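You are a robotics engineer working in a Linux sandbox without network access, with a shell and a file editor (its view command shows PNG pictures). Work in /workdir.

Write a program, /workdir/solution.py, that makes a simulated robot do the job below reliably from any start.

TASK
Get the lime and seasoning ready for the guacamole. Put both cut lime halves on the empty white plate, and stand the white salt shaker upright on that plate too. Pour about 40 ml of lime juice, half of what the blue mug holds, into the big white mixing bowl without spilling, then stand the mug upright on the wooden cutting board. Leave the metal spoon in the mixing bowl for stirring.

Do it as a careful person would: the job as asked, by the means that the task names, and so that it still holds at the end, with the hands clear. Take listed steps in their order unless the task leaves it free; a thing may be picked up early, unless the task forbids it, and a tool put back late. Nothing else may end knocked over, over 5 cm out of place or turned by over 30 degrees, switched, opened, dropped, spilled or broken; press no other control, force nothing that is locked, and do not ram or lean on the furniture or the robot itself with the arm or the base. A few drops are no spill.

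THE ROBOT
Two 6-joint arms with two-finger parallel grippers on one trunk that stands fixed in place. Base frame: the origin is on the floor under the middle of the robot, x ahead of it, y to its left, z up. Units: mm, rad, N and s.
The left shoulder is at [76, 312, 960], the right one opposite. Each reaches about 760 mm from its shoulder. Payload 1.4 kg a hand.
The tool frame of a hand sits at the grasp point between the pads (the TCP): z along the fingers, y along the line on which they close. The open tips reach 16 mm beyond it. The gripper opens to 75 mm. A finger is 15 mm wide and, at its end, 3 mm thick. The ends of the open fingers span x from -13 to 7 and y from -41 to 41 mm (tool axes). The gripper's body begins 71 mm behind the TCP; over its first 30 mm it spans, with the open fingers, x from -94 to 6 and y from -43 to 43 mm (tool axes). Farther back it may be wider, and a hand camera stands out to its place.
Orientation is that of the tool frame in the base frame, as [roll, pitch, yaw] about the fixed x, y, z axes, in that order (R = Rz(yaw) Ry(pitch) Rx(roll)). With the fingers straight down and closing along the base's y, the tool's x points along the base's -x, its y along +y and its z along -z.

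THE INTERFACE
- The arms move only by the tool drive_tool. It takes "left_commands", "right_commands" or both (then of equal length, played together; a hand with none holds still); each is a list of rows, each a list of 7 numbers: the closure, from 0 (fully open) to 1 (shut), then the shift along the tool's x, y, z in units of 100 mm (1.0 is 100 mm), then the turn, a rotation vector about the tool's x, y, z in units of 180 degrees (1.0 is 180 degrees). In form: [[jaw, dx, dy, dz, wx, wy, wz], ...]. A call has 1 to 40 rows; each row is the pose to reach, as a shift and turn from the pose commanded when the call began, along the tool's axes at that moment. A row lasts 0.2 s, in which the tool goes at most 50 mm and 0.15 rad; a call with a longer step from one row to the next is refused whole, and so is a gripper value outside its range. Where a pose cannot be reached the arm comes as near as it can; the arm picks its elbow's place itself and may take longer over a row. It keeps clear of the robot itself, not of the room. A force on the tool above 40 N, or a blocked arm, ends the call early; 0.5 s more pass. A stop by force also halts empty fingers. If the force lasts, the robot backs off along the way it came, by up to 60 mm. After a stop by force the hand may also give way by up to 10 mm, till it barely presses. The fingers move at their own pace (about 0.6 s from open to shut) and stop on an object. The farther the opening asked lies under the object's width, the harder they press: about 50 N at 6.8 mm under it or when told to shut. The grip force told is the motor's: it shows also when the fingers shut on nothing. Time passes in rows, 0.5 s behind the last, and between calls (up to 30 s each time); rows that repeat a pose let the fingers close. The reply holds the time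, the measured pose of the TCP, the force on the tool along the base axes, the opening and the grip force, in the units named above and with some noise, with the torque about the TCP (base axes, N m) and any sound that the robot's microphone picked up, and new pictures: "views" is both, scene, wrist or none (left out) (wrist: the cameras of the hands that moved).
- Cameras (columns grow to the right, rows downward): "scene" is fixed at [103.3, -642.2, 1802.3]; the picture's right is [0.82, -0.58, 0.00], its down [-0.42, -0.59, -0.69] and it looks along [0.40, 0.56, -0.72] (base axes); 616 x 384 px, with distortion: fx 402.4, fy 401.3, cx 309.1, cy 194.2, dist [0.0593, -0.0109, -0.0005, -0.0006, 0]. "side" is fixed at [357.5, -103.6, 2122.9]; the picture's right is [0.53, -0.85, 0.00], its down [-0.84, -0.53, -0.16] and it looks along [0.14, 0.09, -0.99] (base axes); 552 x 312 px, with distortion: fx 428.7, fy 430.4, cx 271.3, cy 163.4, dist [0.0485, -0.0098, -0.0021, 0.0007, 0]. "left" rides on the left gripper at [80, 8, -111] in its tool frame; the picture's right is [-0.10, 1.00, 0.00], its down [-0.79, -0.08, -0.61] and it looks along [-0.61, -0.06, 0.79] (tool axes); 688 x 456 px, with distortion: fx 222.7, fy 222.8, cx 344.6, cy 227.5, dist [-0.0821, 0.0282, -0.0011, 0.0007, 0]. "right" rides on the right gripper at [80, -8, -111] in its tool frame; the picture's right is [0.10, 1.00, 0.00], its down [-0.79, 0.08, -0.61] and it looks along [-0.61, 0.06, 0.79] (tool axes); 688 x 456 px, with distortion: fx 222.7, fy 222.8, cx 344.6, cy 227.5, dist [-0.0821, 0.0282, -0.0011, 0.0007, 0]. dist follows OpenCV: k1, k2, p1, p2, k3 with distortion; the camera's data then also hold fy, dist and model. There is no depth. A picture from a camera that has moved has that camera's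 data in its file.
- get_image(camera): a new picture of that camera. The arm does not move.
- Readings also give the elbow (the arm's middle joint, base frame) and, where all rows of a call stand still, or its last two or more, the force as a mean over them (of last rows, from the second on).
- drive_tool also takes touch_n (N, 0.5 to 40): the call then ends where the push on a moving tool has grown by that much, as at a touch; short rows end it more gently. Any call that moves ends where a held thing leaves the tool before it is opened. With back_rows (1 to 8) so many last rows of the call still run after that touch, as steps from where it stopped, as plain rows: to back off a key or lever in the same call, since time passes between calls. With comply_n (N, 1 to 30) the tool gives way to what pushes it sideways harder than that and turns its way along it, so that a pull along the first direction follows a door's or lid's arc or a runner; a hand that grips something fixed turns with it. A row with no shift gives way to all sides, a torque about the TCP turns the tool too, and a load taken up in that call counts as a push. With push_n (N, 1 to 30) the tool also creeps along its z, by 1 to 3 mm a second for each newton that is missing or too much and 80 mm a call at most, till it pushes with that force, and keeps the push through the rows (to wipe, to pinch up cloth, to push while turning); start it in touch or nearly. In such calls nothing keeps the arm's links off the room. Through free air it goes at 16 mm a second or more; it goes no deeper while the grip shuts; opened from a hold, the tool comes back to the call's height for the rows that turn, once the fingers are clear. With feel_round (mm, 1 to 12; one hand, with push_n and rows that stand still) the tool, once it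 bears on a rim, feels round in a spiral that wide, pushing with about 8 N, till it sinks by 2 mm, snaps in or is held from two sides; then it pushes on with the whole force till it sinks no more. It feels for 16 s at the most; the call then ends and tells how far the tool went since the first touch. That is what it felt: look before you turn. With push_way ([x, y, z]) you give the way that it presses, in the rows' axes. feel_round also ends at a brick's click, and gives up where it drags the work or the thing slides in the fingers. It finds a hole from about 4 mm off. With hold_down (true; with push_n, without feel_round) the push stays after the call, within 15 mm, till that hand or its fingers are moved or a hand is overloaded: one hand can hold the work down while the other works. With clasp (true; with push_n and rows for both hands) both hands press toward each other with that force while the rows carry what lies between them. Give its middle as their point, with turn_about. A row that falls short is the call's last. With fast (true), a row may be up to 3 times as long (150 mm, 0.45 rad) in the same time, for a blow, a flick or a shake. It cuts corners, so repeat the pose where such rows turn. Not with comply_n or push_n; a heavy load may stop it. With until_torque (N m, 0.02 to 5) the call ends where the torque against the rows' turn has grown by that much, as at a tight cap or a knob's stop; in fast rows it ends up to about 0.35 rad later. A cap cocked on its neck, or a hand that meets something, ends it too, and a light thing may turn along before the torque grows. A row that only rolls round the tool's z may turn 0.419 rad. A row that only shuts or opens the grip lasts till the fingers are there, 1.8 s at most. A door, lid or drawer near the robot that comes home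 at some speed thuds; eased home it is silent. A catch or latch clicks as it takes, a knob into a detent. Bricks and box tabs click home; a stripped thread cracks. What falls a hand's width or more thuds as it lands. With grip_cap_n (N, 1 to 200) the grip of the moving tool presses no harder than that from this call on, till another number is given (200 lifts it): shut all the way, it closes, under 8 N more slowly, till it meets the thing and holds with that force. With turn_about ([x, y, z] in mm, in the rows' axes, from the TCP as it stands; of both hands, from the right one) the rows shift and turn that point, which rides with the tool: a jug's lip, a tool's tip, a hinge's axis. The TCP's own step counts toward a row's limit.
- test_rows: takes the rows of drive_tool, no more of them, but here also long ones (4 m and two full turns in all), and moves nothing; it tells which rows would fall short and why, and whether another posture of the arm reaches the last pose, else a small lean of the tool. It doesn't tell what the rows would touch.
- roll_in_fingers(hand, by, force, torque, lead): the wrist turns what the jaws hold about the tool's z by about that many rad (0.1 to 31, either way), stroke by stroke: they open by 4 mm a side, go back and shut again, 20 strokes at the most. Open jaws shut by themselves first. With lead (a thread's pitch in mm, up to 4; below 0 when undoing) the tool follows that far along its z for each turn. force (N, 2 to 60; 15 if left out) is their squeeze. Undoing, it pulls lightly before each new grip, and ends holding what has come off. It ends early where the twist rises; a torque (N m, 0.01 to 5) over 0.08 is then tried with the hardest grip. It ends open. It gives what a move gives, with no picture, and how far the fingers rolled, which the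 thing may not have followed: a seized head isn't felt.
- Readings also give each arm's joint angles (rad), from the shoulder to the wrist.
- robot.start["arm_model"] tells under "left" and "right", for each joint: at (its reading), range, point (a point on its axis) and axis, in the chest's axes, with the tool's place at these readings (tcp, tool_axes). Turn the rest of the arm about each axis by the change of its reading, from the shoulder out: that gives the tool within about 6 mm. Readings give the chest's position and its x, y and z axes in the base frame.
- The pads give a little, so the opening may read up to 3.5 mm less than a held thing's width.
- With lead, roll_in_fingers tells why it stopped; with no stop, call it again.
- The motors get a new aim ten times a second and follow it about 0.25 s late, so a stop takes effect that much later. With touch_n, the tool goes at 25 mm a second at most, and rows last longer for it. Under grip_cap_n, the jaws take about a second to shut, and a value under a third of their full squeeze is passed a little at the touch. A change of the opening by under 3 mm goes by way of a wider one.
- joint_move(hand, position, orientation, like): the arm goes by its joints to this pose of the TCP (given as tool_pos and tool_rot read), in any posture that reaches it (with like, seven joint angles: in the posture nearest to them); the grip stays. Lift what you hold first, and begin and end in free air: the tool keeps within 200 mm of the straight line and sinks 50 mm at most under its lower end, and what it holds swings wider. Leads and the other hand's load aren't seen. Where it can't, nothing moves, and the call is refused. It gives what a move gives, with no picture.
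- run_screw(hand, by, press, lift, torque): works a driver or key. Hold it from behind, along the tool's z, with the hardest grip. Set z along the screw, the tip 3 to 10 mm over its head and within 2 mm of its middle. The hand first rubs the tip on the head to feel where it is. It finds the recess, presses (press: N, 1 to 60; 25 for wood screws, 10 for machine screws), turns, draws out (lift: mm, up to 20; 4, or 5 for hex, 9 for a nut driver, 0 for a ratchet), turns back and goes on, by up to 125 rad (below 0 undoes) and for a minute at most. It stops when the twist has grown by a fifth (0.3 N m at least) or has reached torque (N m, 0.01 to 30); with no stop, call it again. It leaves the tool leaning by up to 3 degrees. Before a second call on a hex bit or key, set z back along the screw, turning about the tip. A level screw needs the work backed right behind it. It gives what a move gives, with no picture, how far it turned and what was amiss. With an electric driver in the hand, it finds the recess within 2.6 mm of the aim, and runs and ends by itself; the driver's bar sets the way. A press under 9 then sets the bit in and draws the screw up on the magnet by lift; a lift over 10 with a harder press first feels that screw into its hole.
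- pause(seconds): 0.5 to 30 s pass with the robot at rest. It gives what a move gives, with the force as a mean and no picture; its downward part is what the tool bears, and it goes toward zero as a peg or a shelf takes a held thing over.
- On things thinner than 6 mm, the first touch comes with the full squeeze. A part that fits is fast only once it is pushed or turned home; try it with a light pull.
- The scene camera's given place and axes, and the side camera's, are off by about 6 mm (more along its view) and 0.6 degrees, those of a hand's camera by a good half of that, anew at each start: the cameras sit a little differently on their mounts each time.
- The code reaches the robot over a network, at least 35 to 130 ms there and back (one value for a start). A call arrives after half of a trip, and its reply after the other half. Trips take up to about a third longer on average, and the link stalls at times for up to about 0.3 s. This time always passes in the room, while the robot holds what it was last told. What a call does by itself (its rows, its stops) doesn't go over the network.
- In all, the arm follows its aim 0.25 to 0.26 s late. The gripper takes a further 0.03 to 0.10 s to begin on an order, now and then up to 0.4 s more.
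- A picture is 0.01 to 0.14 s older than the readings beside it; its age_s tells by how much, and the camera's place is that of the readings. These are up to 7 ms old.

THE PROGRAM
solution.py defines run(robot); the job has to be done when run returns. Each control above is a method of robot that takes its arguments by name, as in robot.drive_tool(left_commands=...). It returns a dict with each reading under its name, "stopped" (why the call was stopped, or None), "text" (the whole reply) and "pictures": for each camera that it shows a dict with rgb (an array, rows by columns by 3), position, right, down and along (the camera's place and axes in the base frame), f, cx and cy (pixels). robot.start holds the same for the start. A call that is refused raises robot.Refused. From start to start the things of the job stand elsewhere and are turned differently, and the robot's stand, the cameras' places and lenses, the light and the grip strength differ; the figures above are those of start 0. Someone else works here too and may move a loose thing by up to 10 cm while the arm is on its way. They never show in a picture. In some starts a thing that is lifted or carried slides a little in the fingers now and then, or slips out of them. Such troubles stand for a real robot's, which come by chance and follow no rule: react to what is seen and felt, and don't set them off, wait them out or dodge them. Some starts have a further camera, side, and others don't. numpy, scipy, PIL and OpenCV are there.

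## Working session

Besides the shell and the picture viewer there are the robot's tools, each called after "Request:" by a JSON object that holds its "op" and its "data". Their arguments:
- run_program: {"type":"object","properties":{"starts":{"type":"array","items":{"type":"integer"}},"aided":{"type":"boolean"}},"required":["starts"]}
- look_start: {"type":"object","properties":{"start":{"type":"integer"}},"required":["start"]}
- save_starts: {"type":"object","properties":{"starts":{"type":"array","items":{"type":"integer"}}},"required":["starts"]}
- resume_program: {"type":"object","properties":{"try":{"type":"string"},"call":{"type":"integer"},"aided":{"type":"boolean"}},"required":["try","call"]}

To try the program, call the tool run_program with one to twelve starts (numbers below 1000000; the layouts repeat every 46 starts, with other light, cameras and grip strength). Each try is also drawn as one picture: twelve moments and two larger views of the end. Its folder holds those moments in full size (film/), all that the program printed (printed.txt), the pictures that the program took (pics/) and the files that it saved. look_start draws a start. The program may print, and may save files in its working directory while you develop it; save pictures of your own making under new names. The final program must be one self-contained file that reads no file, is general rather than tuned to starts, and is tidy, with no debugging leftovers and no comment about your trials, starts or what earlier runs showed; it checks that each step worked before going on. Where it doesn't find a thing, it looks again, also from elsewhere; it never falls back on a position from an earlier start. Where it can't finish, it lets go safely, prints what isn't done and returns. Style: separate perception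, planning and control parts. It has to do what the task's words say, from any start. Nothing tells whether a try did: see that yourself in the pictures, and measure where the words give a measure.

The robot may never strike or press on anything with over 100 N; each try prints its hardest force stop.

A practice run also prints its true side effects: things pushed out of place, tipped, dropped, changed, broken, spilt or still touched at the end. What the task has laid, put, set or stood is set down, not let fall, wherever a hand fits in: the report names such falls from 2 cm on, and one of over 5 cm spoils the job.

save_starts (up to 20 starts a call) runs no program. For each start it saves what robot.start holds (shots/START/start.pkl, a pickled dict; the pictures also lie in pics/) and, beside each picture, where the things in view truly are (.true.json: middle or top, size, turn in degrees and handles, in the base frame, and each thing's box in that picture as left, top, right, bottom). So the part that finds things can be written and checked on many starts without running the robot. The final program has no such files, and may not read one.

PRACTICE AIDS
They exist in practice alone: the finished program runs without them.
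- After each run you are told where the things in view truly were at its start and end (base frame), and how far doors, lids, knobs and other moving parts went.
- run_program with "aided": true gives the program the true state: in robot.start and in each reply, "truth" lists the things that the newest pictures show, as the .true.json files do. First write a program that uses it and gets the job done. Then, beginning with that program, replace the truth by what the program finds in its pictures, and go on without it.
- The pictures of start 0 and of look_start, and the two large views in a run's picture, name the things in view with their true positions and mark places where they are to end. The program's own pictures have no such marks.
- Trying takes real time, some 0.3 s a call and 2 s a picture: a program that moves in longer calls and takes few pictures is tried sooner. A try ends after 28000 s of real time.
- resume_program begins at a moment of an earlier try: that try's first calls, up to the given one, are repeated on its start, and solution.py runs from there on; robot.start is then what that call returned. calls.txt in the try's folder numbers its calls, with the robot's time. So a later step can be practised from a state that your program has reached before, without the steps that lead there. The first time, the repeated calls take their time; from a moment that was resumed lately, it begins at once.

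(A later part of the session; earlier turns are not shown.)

```bash
cd /workdir; cat src/b*.py
```

```text
# ======================================================================================
# PERCEPTION: outlines of the shapes are matched to colour edges; one Kalman filter holds
# the things' poses together with the errors of the arms and of the cameras
# ======================================================================================

# Weights of log red, green and blue, and the values that count as "not" and "quite" that colour.
COLOURS = {"wood": ((1, -1, 0), 0.1, 0.45), "white": ((-1, 0, 1), -0.75, -0.15), "blue": ((-1, 0, 1), -0.7, 0.3),
           "green": ((-2, 3, -1), 0.1, 0.8), "metal": ((-1, 1, 0), -0.5, -0.05), "dark": ((-2, -0.5, 1.5), -7, -3)}
UNPAINTED = len(COLOURS)
ARM_SPREAD = np.r_[np.array([0.5, 0.8, 0.8, 4, 2, 1.5]) * DEG, 10, 6, 6, np.array([0.4, 0.6, 0.3]) * DEG]
PLAY_SPREAD = np.r_[1.2, 1.2, 1.2, np.full(3, 0.3 * DEG)]
MOUNT_SPREAD = np.r_[2.3, 2.3, 4.5, np.full(3, 0.3 * DEG)]
FIXED_SPREAD = np.r_[6, 6, 12, np.full(3, 0.6 * DEG)]
SLIP_SPREAD = np.r_[2.5, 1.5, 2.5, np.array([2, 5, 2]) * DEG]
COMPASS = np.arange(-180, 180, 4) * DEG
TRUSTED_FIT = 0.35  # the share of an outline's points that have to lie on edges
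# The evidence needed to call a thing found; 1 is a whole, clear outline in one picture.
FOUND = {"board": 0.2, "bowl": 0.3, "plate": 0.2, "mug": 0.3, "salt": 0.35, "lime": 0.4, "spoon": 0.3}


def sample(image, pixels):
    """The image's values at pixels [rows, columns, 2]."""
    pixels = np.float32(pixels)
    parts = [cv2.remap(image, pixels[i:i + 30000], None, cv2.INTER_LINEAR, borderMode=cv2.BORDER_REPLICATE)
             for i in range(0, len(pixels), 30000)]
    return np.concatenate(parts)


def grid(middle, half, step):
    xs, ys = (np.arange(m - h, m + h + 1, step) for m, h in zip(middle, half))
    return np.stack(np.meshgrid(xs, ys, [0.0]), -1).reshape(-1, 3)


def camera_pose(picture):
    left, _, right = np.linalg.svd(np.c_[picture["right"], picture["down"], picture["along"]])
    pose = shift(picture["position"])
    pose[:3, :3] = left @ right
    return pose


class View:
    """One picture: its lens, its colour maps, and what is known to stand in front of what."""

    def __init__(self, name, picture):
        self.name = name
        self.given = camera_pose(picture)
        self.pose = self.given
        self.focal = np.array([picture["f"], picture.get("fy", picture["f"])])
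        self.centre = np.array([picture["cx"], picture["cy"]])
        self.distortion = np.array(picture.get("dist", np.zeros(5)), float)
        self.rgb = cv2.GaussianBlur(np.float32(picture["rgb"]), (0, 0), 0.7)
        self.size = np.array(self.rgb.shape[1::-1])
        logs = np.log(self.rgb + 6)
        self.maps = {colour: np.clip((logs @ np.float32(weights) - low) / (high - low), 0, 1)
                     for colour, (weights, low, high) in COLOURS.items()}
        self.depth = self.paint = None

    @property
    def eye(self):
        return self.pose[:3, 3]

    def project(self, points):
        """Pixels of points; those beside or behind the camera fall outside the picture."""
        local = (points - self.eye) @ self.pose[:3, :3]
        ahead = np.maximum(local[..., 2], np.hypot(local[..., 0], local[..., 1]) / 2.4 + 1e-9)
        x, y = local[..., 0] / ahead, local[..., 1] / ahead
        k1, k2, p1, p2, k3 = self.distortion
        r = x * x + y * y
        gain = 1 + r * (k1 + r * (k2 + r * k3))
        bent = [x * gain + 2 * p1 * x * y + p2 * (r + 2 * x * x), y * gain + p1 * (r + 2 * y * y) + 2 * p2 * x * y]
        return np.stack(bent, -1) * self.focal + self.centre

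    def rays(self, pixels):
        """The directions in which the camera sees these pixels."""
        lens = np.array([[self.focal[0], 0, self.centre[0]], [0, self.focal[1], self.centre[1]], [0, 0, 1]])
        flat = cv2.undistortPoints(np.float64(pixels)[:, None], lens, self.distortion)[:, 0]
        return np.c_[flat, np.ones(len(flat))] @ self.pose[:3, :3].T

    def trace(self, points, normals):
        """Pixels of points, and the pixels that they move for each mm along their normals."""
        pixels = self.project(points)
        return pixels, (self.project(points + 0.1 * normals) - pixels) * 10

    def outline(self, solid, pose, gap):
        """The outline of a solid at a pose, in the base frame, with points gap pixels apart."""
        points, normals = solid.outline(carry(inverse(pose), [self.eye])[0], gap / self.focal[0])
        return carry(pose, points), normals @ pose[:3, :3].T

    def cover(self, solids, spheres):
        """Draw (solid, pose, colour) and the arms' spheres into a depth picture."""
        drawn = [(np.linalg.norm(carry(pose, [solid.middle]) - self.eye) * (colour != "dark") + 1e4 * flat,
                  self.project(self.outline(solid, pose, 5)[0]), list(COLOURS).index(colour))
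                 for solid, pose, colour, flat in solids]
        for centre, radius in ((sphere[:3], sphere[3]) for sphere in spheres):
            distance = np.linalg.norm(centre - self.eye)
            across = unit(np.cross(centre - self.eye, [0.3, 0.5, 0.8]))
            rim = ring(radius + 6, 0, 0, 10)[:, :2] @ [across, np.cross(unit(centre - self.eye), across)]
            if (centre - self.eye) @ self.pose[:3, 2] > 0:
                drawn.append((distance, self.project(centre + rim), list(COLOURS).index("dark")))
        self.depth = np.full(self.rgb.shape[:2], 1e5, np.float32)
        self.paint = np.full(self.rgb.shape[:2], UNPAINTED, np.uint8)
        for distance, polygon, paint in sorted(drawn, key=lambda item: -item[0]):
            if len(polygon) > 2:
                polygon = [np.rint(polygon).astype(np.int32)]
                cv2.fillPoly(self.depth, polygon, float(distance))
                cv2.fillPoly(self.paint, polygon, paint)
        self.depth = cv2.erode(self.depth, np.ones((5, 5), np.uint8))

    def cells(self, pixels):
        index = np.clip(np.rint(pixels), 0, self.size - 1).astype(int)
        return index[..., 1], index[..., 0]

    def shows(self, pixels, distance):
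        """Whether these pixels are in the picture with nothing known nearer than the distance."""
        inside = np.all((pixels > 4) & (pixels < self.size - 5), -1)
        return inside & (self.depth[self.cells(pixels)] > distance - 1)

    def shows_edge(self, pixels, steps, distance, colour):
        """As shows, and with another colour behind the edge."""
        behind = self.paint[self.cells(pixels + 3 * unit(steps))]
        other = behind == UNPAINTED if colour == "metal" else behind != list(COLOURS).index(colour)
        return self.shows(pixels, distance) & other

    def contrast(self, colour, pixels, steps, inward, outward):
        """How much more of the colour lies so many mm inside these edge points than outside."""
        scale = np.maximum(np.linalg.norm(steps, axis=-1, keepdims=True), 1e-6)
        inner = sample(self.maps[colour], pixels - steps * np.maximum(inward, 1.0 / scale))
        outer = sample(self.maps[colour], pixels + steps * np.maximum(outward, 2.0 / scale))
        return np.clip(inner - outer, -0.2, 0.4)

    def find_edges(self, colour, pixels, ways, windows):
        """Pixels along each way to the edge where the colour ends, and the size of that step."""
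        far = int(np.ceil(windows.max()))
        offsets = np.arange(-far, far + 1.0)
        line = sample(self.maps[colour], pixels[:, None] + np.arange(-far - 3, far + 4.0)[:, None] * ways[:, None])
        steps = cv2.filter2D(line, -1, np.float32([[1, 1, 1, 0, -1, -1, -1]]) / 3)[:, 3:-3]
        merit = np.minimum(steps, 0.5 + 0.1 * steps) * np.exp(-0.5 * (offsets / windows[:, None]) ** 2)
        best = np.where(np.abs(offsets) <= windows[:, None], merit, -1).argmax(1)
        fine = np.arange(-2.5, 2.6, 0.5)
        line = sample(self.rgb, pixels[:, None] + (offsets[best, None] + fine)[..., None] * ways[:, None])
        slope = np.linalg.norm(line[:, 2:] - line[:, :-2], axis=2)
        slope = np.maximum(slope - 0.7 * slope.max(1, keepdims=True), 0) + 1e-9
        return offsets[best] + slope @ fine[1:-1] / slope.sum(1), steps[np.arange(len(best)), best]


@dataclass
class Marks:
    """Outline points of one thing in one picture."""
    name: str
    colour: str
    points: np.ndarray
    normals: np.ndarray
    share: float  # the part of the whole outline that they are
    motion: np.ndarray  # how each moves, relative to the camera, with the filter's state


def motion_of(points, pose, slope):
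    """How points of a body move with the state, given how its pose does."""
    return slope[None, :3] + np.cross(slope[3:].T[None], (points - pose[:3, 3])[:, None]).swapaxes(1, 2)


class World:
    """What is known about the things, the arms and the cameras."""

    def __init__(self):
        self.slots, self.mean, self.cov = {}, np.zeros(0), np.zeros((0, 0))
        self.anchors, self.holders = {}, {}
        self.read, self.opening, self.mounts = {}, {}, {}
        self.scene_eye = None
        self.leaning_spoon = []  # its spheres, once it has been let go in the bowl
        self.handle_votes = np.zeros(len(COMPASS))
        self.random = np.random.default_rng(0)
        for hand in HANDS:
            self.reset(hand + " arm", ARM_SPREAD)
            self.reset(hand + " play", PLAY_SPREAD)
            self.reset(hand, MOUNT_SPREAD)
        for camera in ("scene", "side"):
            self.reset(camera, FIXED_SPREAD)

    # ---- the state

    def reset(self, name, spread):
        if name not in self.slots:
            self.slots[name] = np.arange(len(spread)) + len(self.mean)
            self.mean, self.cov = np.pad(self.mean, (0, len(spread))), np.pad(self.cov, (0, len(spread)))
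        slot = self.slots[name]
        self.mean[slot] = self.cov[slot] = self.cov[:, slot] = 0
        self.loosen(name, spread)

    def loosen(self, name, spread):
        slot = self.slots[name]
        self.cov[slot, slot] += np.square(spread)

    def note_arm(self, hand, pose, opening):
        """New readings; the play of the joints is forgotten with the way gone."""
        if hand in self.read:
            moved = twist_between(self.read[hand], pose)
            kept = np.exp(-(np.linalg.norm(moved[:3]) + 200 * np.linalg.norm(moved[3:])) / 300)
            slot = self.slots[hand + " play"]
            self.mean[slot] *= kept
            self.cov[slot] *= kept
            self.cov[:, slot] *= kept
            self.loosen(hand + " play", PLAY_SPREAD * np.sqrt(1 - kept**2))
        self.read[hand], self.opening[hand] = pose, opening

    def put(self, name, pose, spread):
        """The thing rests about here."""
        turn = 0.0 if shape_of(name).round else min(spread, 8.0) * DEG
        self.anchors[name], self.holders[name] = shift(pose[:3, 3]) @ spin(2, bearing(pose[:3, 0])), None
        self.reset(name, [spread, spread, 0.3, 0, 0, turn])
        if name == "mug":
            self.handle_votes = 0.1 * np.cos(COMPASS - bearing(pose[:3, 0]))

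    def put_in_hand(self, name, hand, pose_in_hand):
        self.anchors[name], self.holders[name] = pose_in_hand, hand
        self.reset(name, SLIP_SPREAD)

    def unsettle(self, name):
        """Allow for a thing having been nudged, or having slid in the fingers."""
        turn = 0.0 if shape_of(name).round or name == "board" else 2 * DEG
        self.loosen(name, SLIP_SPREAD if self.holders[name] else [3, 3, 0, 0, 0, turn])

    def forget(self, name):
        self.anchors.pop(name, None)
        self.holders.pop(name, None)

    def load_of(self, hand):
        return next((name for name, holder in self.holders.items() if holder == hand), None)

    # ---- poses that follow from the state

    def arm(self, hand, state=None):
        state = self.mean if state is None else state
        return Arm(hand, state[self.slots[hand + " arm"]], state[self.slots[hand + " play"]])

    def tool(self, hand, state=None):
        return self.arm(hand, state).true_pose(self.read[hand])

    def angles(self, hand):
        return self.arm(hand).true_angles(self.read[hand])

    def spheres(self, hand):
        return np.vstack(arm_spheres(hand, self.arm(hand).frames(self.angles(hand)), self.opening[hand]))

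    def in_hand(self, name, state=None):
        return nudged(self.anchors[name], (self.mean if state is None else state)[self.slots[name]])

    def pose(self, name, state=None):
        hand = self.holders[name]
        return self.tool(hand, state) @ self.in_hand(name, state) if hand else self.in_hand(name, state)

    def place(self, name):
        return self.pose(name)[:3, 3]

    def camera(self, view, state=None):
        error = nudged(np.eye(4), (self.mean if state is None else state)[self.slots[view.name]])
        if view.name in HANDS:
            return self.tool(view.name, state) @ self.mounts[view.name] @ error
        return view.given @ error

    def slope(self, pose_of, slots, hand):
        """The twist of a pose for each unit of the state."""
        slope, here = np.zeros((6, len(self.mean))), pose_of(self.mean)
        slots = slots + ([hand + " arm", hand + " play"] if hand in HANDS else [])
        for i in np.concatenate([self.slots[name] for name in slots]):
            state = self.mean.copy()
            state[i] += 1e-4
            slope[:, i] = twist_between(here, pose_of(state)) / 1e-4
        return slope

    def on_board(self, places, inset=0.0):
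        local = carry(inverse(self.pose("board")), np.reshape(places, (-1, 3)))
        return np.all(np.abs(local[:, :2]) < BOARD_HALF - inset, 1).reshape(np.shape(places)[:-1])

    def grounded(self, places, thing):
        """These places at the height of whatever would carry the thing there."""
        places = np.array(places, float)
        places[..., 2] = np.where(self.on_board(places), BOARD_TOP, COUNTER_TOP)
        for name in ("plate", "bowl"):
            if name in self.anchors and name != thing:
                inside = np.linalg.norm((places - self.place(name))[..., :2], axis=-1) < 90
                places[..., 2] = np.where(inside, self.place(name)[2] + PLATE_FLOOR, places[..., 2])
        return places

    # ---- pictures

    def prepare(self, view, without=None):
        """Set the picture's camera pose and what hides what in it, without one thing or solid."""
        view.pose = self.camera(view)
        solids = [(solid, self.pose(name), shape_of(name).colour, name == "plate")
                  for name in self.anchors if name not in ("board", without)
                  for solid in shape_of(name).solids if solid is not without]
        spheres = []
        for hand in HANDS:
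            tool = self.tool(hand)
            solids += [(solid, tool, "dark", False) for solid in PALM_SOLIDS if hand == view.name]
            solids += [(solid, tool @ shift([0, side * self.opening[hand] / 2, 0]), "dark", False)
                       for side, solid in FINGER_SOLIDS.items() if hand == view.name]
            if hand != view.name:
                spheres += list(self.spheres(hand))
< truncated lines 303-328 >
...            marks.append(Marks(name, shape.colour, points, normals, len(parts) / count, motion))
        return marks

    def finger_marks(self, view, slopes):
        tool, points, normals = self.tool(view.name), [], []
        for side, (k, (start, end)) in itertools.product((-1, 1), enumerate(FINGER_EDGES)):
            line = carry(tool, (beads(start, end, 3.0)[1:, :3] + [0, self.opening[view.name] / 2, 0]) * [1, side, 1])
            normal = unit(np.cross(line - view.eye, line[-1] - line[0]))
            points.append(line)
            normals.append(normal * np.sign(normal @ tool[:3, 1] * side * (1 if k < 2 else -1))[:, None])
        points, normals = np.vstack(points), np.vstack(normals)
        motion = motion_of(points, tool, slopes["tool"]) - motion_of(points, view.pose, slopes["camera"])
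        return [Marks("fingers", "dark", points, normals, 1.0, motion)]

    def rough_fit(self, view, marks):
        """Try many states that the filter deems possible; go to the one that fits best."""
        values, vectors = np.linalg.eigh(self.cov)
        root = vectors * np.sqrt(np.maximum(values, 0))
        thinned = [(m, slice(None, None, 1 + len(m.points) // 30)) for m in marks]
        traces = [view.trace(m.points[k], m.normals[k]) for m, k in thinned]
        doubt = np.vstack([np.einsum("ni,nij->nj", m.normals[k], m.motion[k]) @ root
                           * np.linalg.norm(steps, axis=1)[:, None] for (m, k), (_, steps) in zip(thinned, traces)])
        _, sizes, ways = np.linalg.svd(doubt / np.sqrt(len(doubt)), full_matrices=False)
        if sizes[0] < 2.0:
            return
        ways, best = ways[:6] @ root.T, np.zeros(len(sizes[:6]))
        for width, count in ((1.2, 2500), (0.4, 800), (0.15, 400)):
            blur = np.clip(width * sizes[0] / 4, 2.0, 7.0)
            scatter = np.minimum(1.2, width * sizes[0] / np.maximum(sizes[:6], 1e-6))
            tries = best + np.r_[[0 * best], self.random.normal(size=(count, len(best))) * scatter]
            merit = -0.15 * np.sum(tries**2, 1)
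            for (m, k), (_, steps) in zip(thinned, traces):
                pixels = view.project(m.points[k] + np.einsum("nij,sj->sni", m.motion[k] @ ways.T, tries))
                merit += view.contrast(m.colour, pixels, unit(steps), blur, blur).sum(1)
            best = tries[merit.argmax()]
        self.mean = self.mean + best @ ways

    def fine_fit(self, view, marks_of, slopes, prior):
        """Pull the outlines onto the edges; tell for each thing how much shows and how well it fits."""
        fits, cov = {}, self.cov
        for turn, (pixel_window, window) in enumerate(((9, 6), (7, 4), (5, 3), (3, 2), (3, 2))):
            if turn % 2 == 0:
                self.prepare(view)
            view.pose = self.camera(view)
            rows, misses, scales, widths, weights = [], [], [], [], []
            for m in marks_of(view, slopes):
                pixels, steps = view.trace(m.points, m.normals)
                scale = np.linalg.norm(steps, axis=1)
                width = np.clip(window * scale, pixel_window, 2.5 * pixel_window)
                miss, step = view.find_edges(m.colour, pixels, unit(steps), width)
                clear = step > 0.1
                fits[m.name] = (m.share, np.mean(clear & (np.abs(miss) < np.maximum(1.5, 1.8 * scale))))
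                trusted = turn < 3 or fits[m.name][1] > TRUSTED_FIT
                rows.append(np.einsum("ni,nij->nj", m.normals, m.motion) * scale[:, None])
                misses.append(miss)
                widths.append(width / 3)
                weights.append(trusted * clear * min(1, 30 / len(miss)) / (1.2**2 + (0.8 * scale) ** 2))
            if not rows:
                break
            rows, misses, widths, weights = (np.concatenate(a) for a in (rows, misses, widths, weights))
            start = self.mean
            for _ in range(4):
                weight = weights / (1 + ((misses - rows @ (self.mean - start)) / widths) ** 2) ** 2
                cov = np.linalg.solve(np.eye(len(prior)) + self.cov @ (rows.T * weight) @ rows, self.cov)
                self.mean = prior + cov @ (rows.T * weight) @ (misses + rows @ (start - prior))
        self.cov = (cov + cov.T) / 2
        self.prepare(view)
        return fits

    def fit(self, view):
        slopes = {name: self.slope(lambda state: self.pose(name, state), [name], self.holders[name])
                  for name in self.anchors}
        slopes["camera"] = self.slope(lambda state: self.camera(view, state), [view.name], view.name)
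        prior = self.mean
        self.prepare(view)
        marks = self.thing_marks(view, slopes)
        if marks:
            self.rough_fit(view, marks)
        return self.fine_fit(view, self.thing_marks, slopes, prior)

    def absorb(self, view):
        """Update all that is known by a picture that was taken with the arms where they are."""
        fits, load = self.fit(view), self.load_of(view.name)
        if load in fits and fits[load][1] < TRUSTED_FIT:
            before = self.mean.copy(), self.cov.copy(), self.anchors[load]
            self.put_in_hand(load, view.name, self.search_between_fingers(view))
            share, fit = self.fit(view).get(load, (0.0, 0.0))
            if share < 0.2 or fit < 2 * TRUSTED_FIT:
                self.mean, self.cov, self.anchors[load] = before
            else:
                fits[load] = share, fit
        if "mug" in fits and fits["mug"][1] > 0.4 and not self.holders["mug"]:
            self.vote_on_handle(view)
        return fits

    def absorb_all(self, views):
        """Absorb pictures; tell for each thing how surely they show it (above 0) or its absence."""
        sureness = dict.fromkeys(self.anchors, 0.0)
        for view in views:
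            for name, (share, fit) in self.absorb(view).items():
                sureness[name] += share * (fit - 0.4)
        return sureness

    def vote_on_handle(self, view):
        """Turn the mug to where the pictures so far show its handle, or could be hiding it."""
        self.prepare(view, without=MUG_EAR)
        poses = shift(self.place("mug")) @ spin(2, COMPASS)
        self.handle_votes = 0.9 * self.handle_votes + self.evidence("mug", [MUG_EAR], poses, [view], 2.5)
        turns = wrap(COMPASS - bearing(self.pose("mug")[:3, 0]))
        if self.handle_votes.max() > self.handle_votes[np.abs(turns) < 12 * DEG].max() + 0.08:
            self.anchors["mug"] = self.anchors["mug"] @ spin(2, turns[self.handle_votes.argmax()])
            self.loosen("mug", [0, 0, 0, 0, 0, 8 * DEG])
        self.prepare(view)

    def calibrate_mount(self, view):
        """Find how a hand's camera sits on its mount from the outline of the open fingers."""
        slopes = {"tool": self.slope(lambda state: self.tool(view.name, state), [], view.name),
                  "camera": self.slope(lambda state: self.camera(view, state), [view.name], view.name)}
        self.fine_fit(view, self.finger_marks, slopes, self.mean)

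    # ---- searching

    def evidence(self, name, solids, poses, views, slack):
        """For each pose, the sum over the views of how well the outline fits, to within slack mm."""
        colour, total = shape_of(name).colour, np.zeros(len(poses))
        for view in views:
            eyes = carry(inverse(poses), [view.eye])[:, 0]
            merit, count = np.zeros(len(poses)), np.full(len(poses), 1e-9)
            groups = np.unique(np.rint(unit(eyes) * 5) @ [1, 11, 121], return_inverse=True)[1]
            for solid, group in itertools.product(solids, range(groups.max() + 1)):
                members = np.flatnonzero(groups == group)
                eye = eyes[members].mean(0)
                size = np.ptp(solid.corners, axis=0)
                points, normals = solid.outline(eye, np.linalg.norm(size) / np.linalg.norm(eye - solid.middle) / 14)
                if len(points) < 3:
                    continue
                points = carry(poses[members], points)
                pixels, steps = view.trace(points, normals @ np.swapaxes(poses[members, :3, :3], 1, 2))
                distance = np.linalg.norm(eyes[members] - solid.middle, axis=1)[:, None]
                distance += 2e4 * (name in ("board", "plate"))
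                seen = view.shows_edge(pixels, steps, distance, colour) & self.stands_out(view, colour, points)
                seen &= view.shows_edge(pixels, -steps, distance, colour)
                contrast = view.contrast(colour, pixels, steps, min(slack, size[1] / 4), slack + 1)
                merit[members] += np.sum(seen * (contrast - 0.08), 1) / 0.32
                count[members] += len(normals)
            total += merit / count
        return total

    def search(self, name, places, views, step, turns=(0.0,)):
        """The best pose of the thing with its foot near one of these places, and the evidence for it."""
        shape = shape_of(name)
        for view in views:
            self.prepare(view, without=name)
        poses = (shift(places)[:, None] @ spin(2, np.array(turns))).reshape(-1, 4, 4)
        merit = self.evidence(name, shape.solids[:1], poses, views, step * 0.7)
        best = poses[np.argsort(-merit)[:40]]
        if len(shape.solids) > 1:
            best = (best[:, None] @ spin(2, COMPASS)).reshape(-1, 4, 4)
        merit = self.evidence(name, shape.solids, best, views, step * 0.6)
        return best[merit.argmax()], merit.max()

    def vacant(self, name, places):
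        """Those of the places where no other small thing stands."""
        keep = np.ones(len(places), bool)
        for other in self.anchors:
            if other != name and other not in ("board", "plate") and not self.holders[other]:
                apart = np.linalg.norm((places - self.place(other))[:, :2], axis=1)
                keep &= apart > FOOTPRINT[kind_of(other)] + FOOTPRINT[kind_of(name)] - 10
        return places[keep]

    def look_for(self, name, views, near=None, radius=None):
        """Search a thing near a place, or wherever it may stand; a known one moves only to a better fit."""
        step = {"board": 14.0, "plate": 8.0, "bowl": 7.0}.get(name, 5.0)
        turns = {"board": np.arange(-30, 31, 5), "spoon": np.arange(0, 180, 45)}.get(name, np.zeros(1)) * DEG
        if near is not None:
            places = grid(near, (radius, radius), step)
            places = places[np.linalg.norm((places - near)[:, :2], axis=1) < radius]
        elif name == "board":
            places = grid((620, 100), (250, 600), step)
        else:
            places = grid(self.place("board"), BOARD_HALF + ((40, 380) if name == "plate" else 20), step)
        if name in ("board", "plate"):
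            places[:, 2] = COUNTER_TOP
            places = places if name == "board" else places[~self.on_board(places, -40)]
        else:
            places = self.vacant(name, self.grounded(places, name))
        pose, merit = self.search(name, places, views, step, turns)
        needed = FOUND[kind_of(name)]
        if name in self.anchors:
            needed = max(needed, self.evidence(name, shape_of(name).solids, self.pose(name)[None], views, 3.0)[0] + 0.15)
        if merit > needed:
            self.put(name, pose, 25.0 if len(views) == 1 else 10.0)

    def search_between_fingers(self, view):
        """The hold that best fits a hand's picture, if its load has swung and slid in the fingers."""
        name = self.load_of(view.name)
        self.prepare(view, without=name)
        slides = grid((0, 0), (32, 32), 4)[:, [0, 2, 1]]
        moves = (shift(slides)[:, None] @ spin(1, np.arange(-60, 61, 4) * DEG)).reshape(-1, 4, 4)
        holds = moves @ self.in_hand(name)
        merit = self.evidence(name, shape_of(name).solids, self.tool(view.name) @ holds, [view], 2.5)
        return holds[np.argmax(merit - np.linalg.norm(moves[:, :3, 3], axis=1) / 400 + moves[:, 0, 0] / 5)]

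    def spoon_in_bowl(self, view):
        """How clearly a picture shows a thin, dark line from the bowl's floor up to its rim; 1 is the most."""
        self.prepare(view, without="bowl")
        rim = self.place("bowl") + BOWL_HEIGHT * UP
        feet = self.place("bowl") + grid((0, 0), (42, 42), 7)[:, None, None] + 14 * UP
        runs = rim + ring(BOWL_RADIUS - 2, 2, 0, 180)[:, None, :3] - feet
        points = (feet + np.linspace(0.2, 1.2, 16)[:, None] * runs).reshape(-1, 16, 3)
        sights = view.eye - points
        pixels, steps = view.trace(points, unit(np.cross(sights, points[:, -1:] - points[:, :1])))
        in_mouth = points + sights * (rim[2] - points[..., 2:]) / np.maximum(sights[..., 2:], 1)
        seen = np.linalg.norm(in_mouth - rim, axis=-1) < BOWL_RADIUS - 15
        seen &= view.shows(pixels, np.linalg.norm(sights, axis=-1))
        aside = unit(steps) * np.maximum(9 * np.linalg.norm(steps, axis=-1, keepdims=True), 3.0)
        matt = cv2.morphologyEx(np.log(view.rgb.mean(2) + 6), cv2.MORPH_OPEN, np.ones((7, 7), np.uint8))
        left, middle, right = (sample(matt, pixels + k * aside) for k in (-1, 0, 1))
        return np.max(np.mean(seen * np.clip((np.minimum(left, right) - middle) / 0.15, -0.5, 1), 1))

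    def juice(self, view):
        """The ml in the mug by the level that best fits a picture of its inside, and how well it fits."""
        view.pose, pose = self.camera(view), self.pose("mug")
        mouth = grid((0, 0), (33, 33), 0.7)
        pixels = view.project(carry(pose, mouth[np.linalg.norm(mouth, axis=1) < 33] + MUG_HEIGHT * UP))
        colours, rays = sample(view.rgb, pixels[:, None])[:, 0], view.rays(pixels)
        yellow = (colours[:, 1] - colours[:, 2]) / (colours[:, 1] + 6)
        cubes = np.vstack([grid((0, 0), (36, 36), 1.0) + height * UP for height in np.arange(0.5, MUG_HEIGHT)])
        heights = np.sort(carry(pose, cubes[within_mug(cubes)])[:, 2])
        amounts, fits = np.arange(2, 130, 1), []
        for height in heights[amounts * 1000]:
            wet = within_mug(carry(inverse(pose), view.eye + rays * (height - view.eye[2]) / rays[:, 2:]))
            fits.append(np.corrcoef(wet, yellow)[0, 1] if 0.03 < wet.mean() < 0.97 else 0.0)
        return np.mean(amounts[np.array(fits) > max(fits) - 0.004]), max(fits)

    def survey(self, views):
        """Find all things that aren't known yet, the big ones first; tell which are still missing."""
        fixed = [view for view in views if view.name not in HANDS]
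        for view in fixed:
            for name in ("board", "bowl", "mug"):
                if name not in self.anchors and (name == "board" or "board" in self.anchors):
                    self.look_for(name, [view])
            self.absorb(view)
        if "board" in self.anchors:
            for view in views[len(fixed):]:
                self.absorb(view)
            for name in THINGS:
                if name not in self.anchors:
                    self.look_for(name, views)
            for view in views:
                self.absorb(view)
        return [name for name in THINGS if name not in self.anchors]
```

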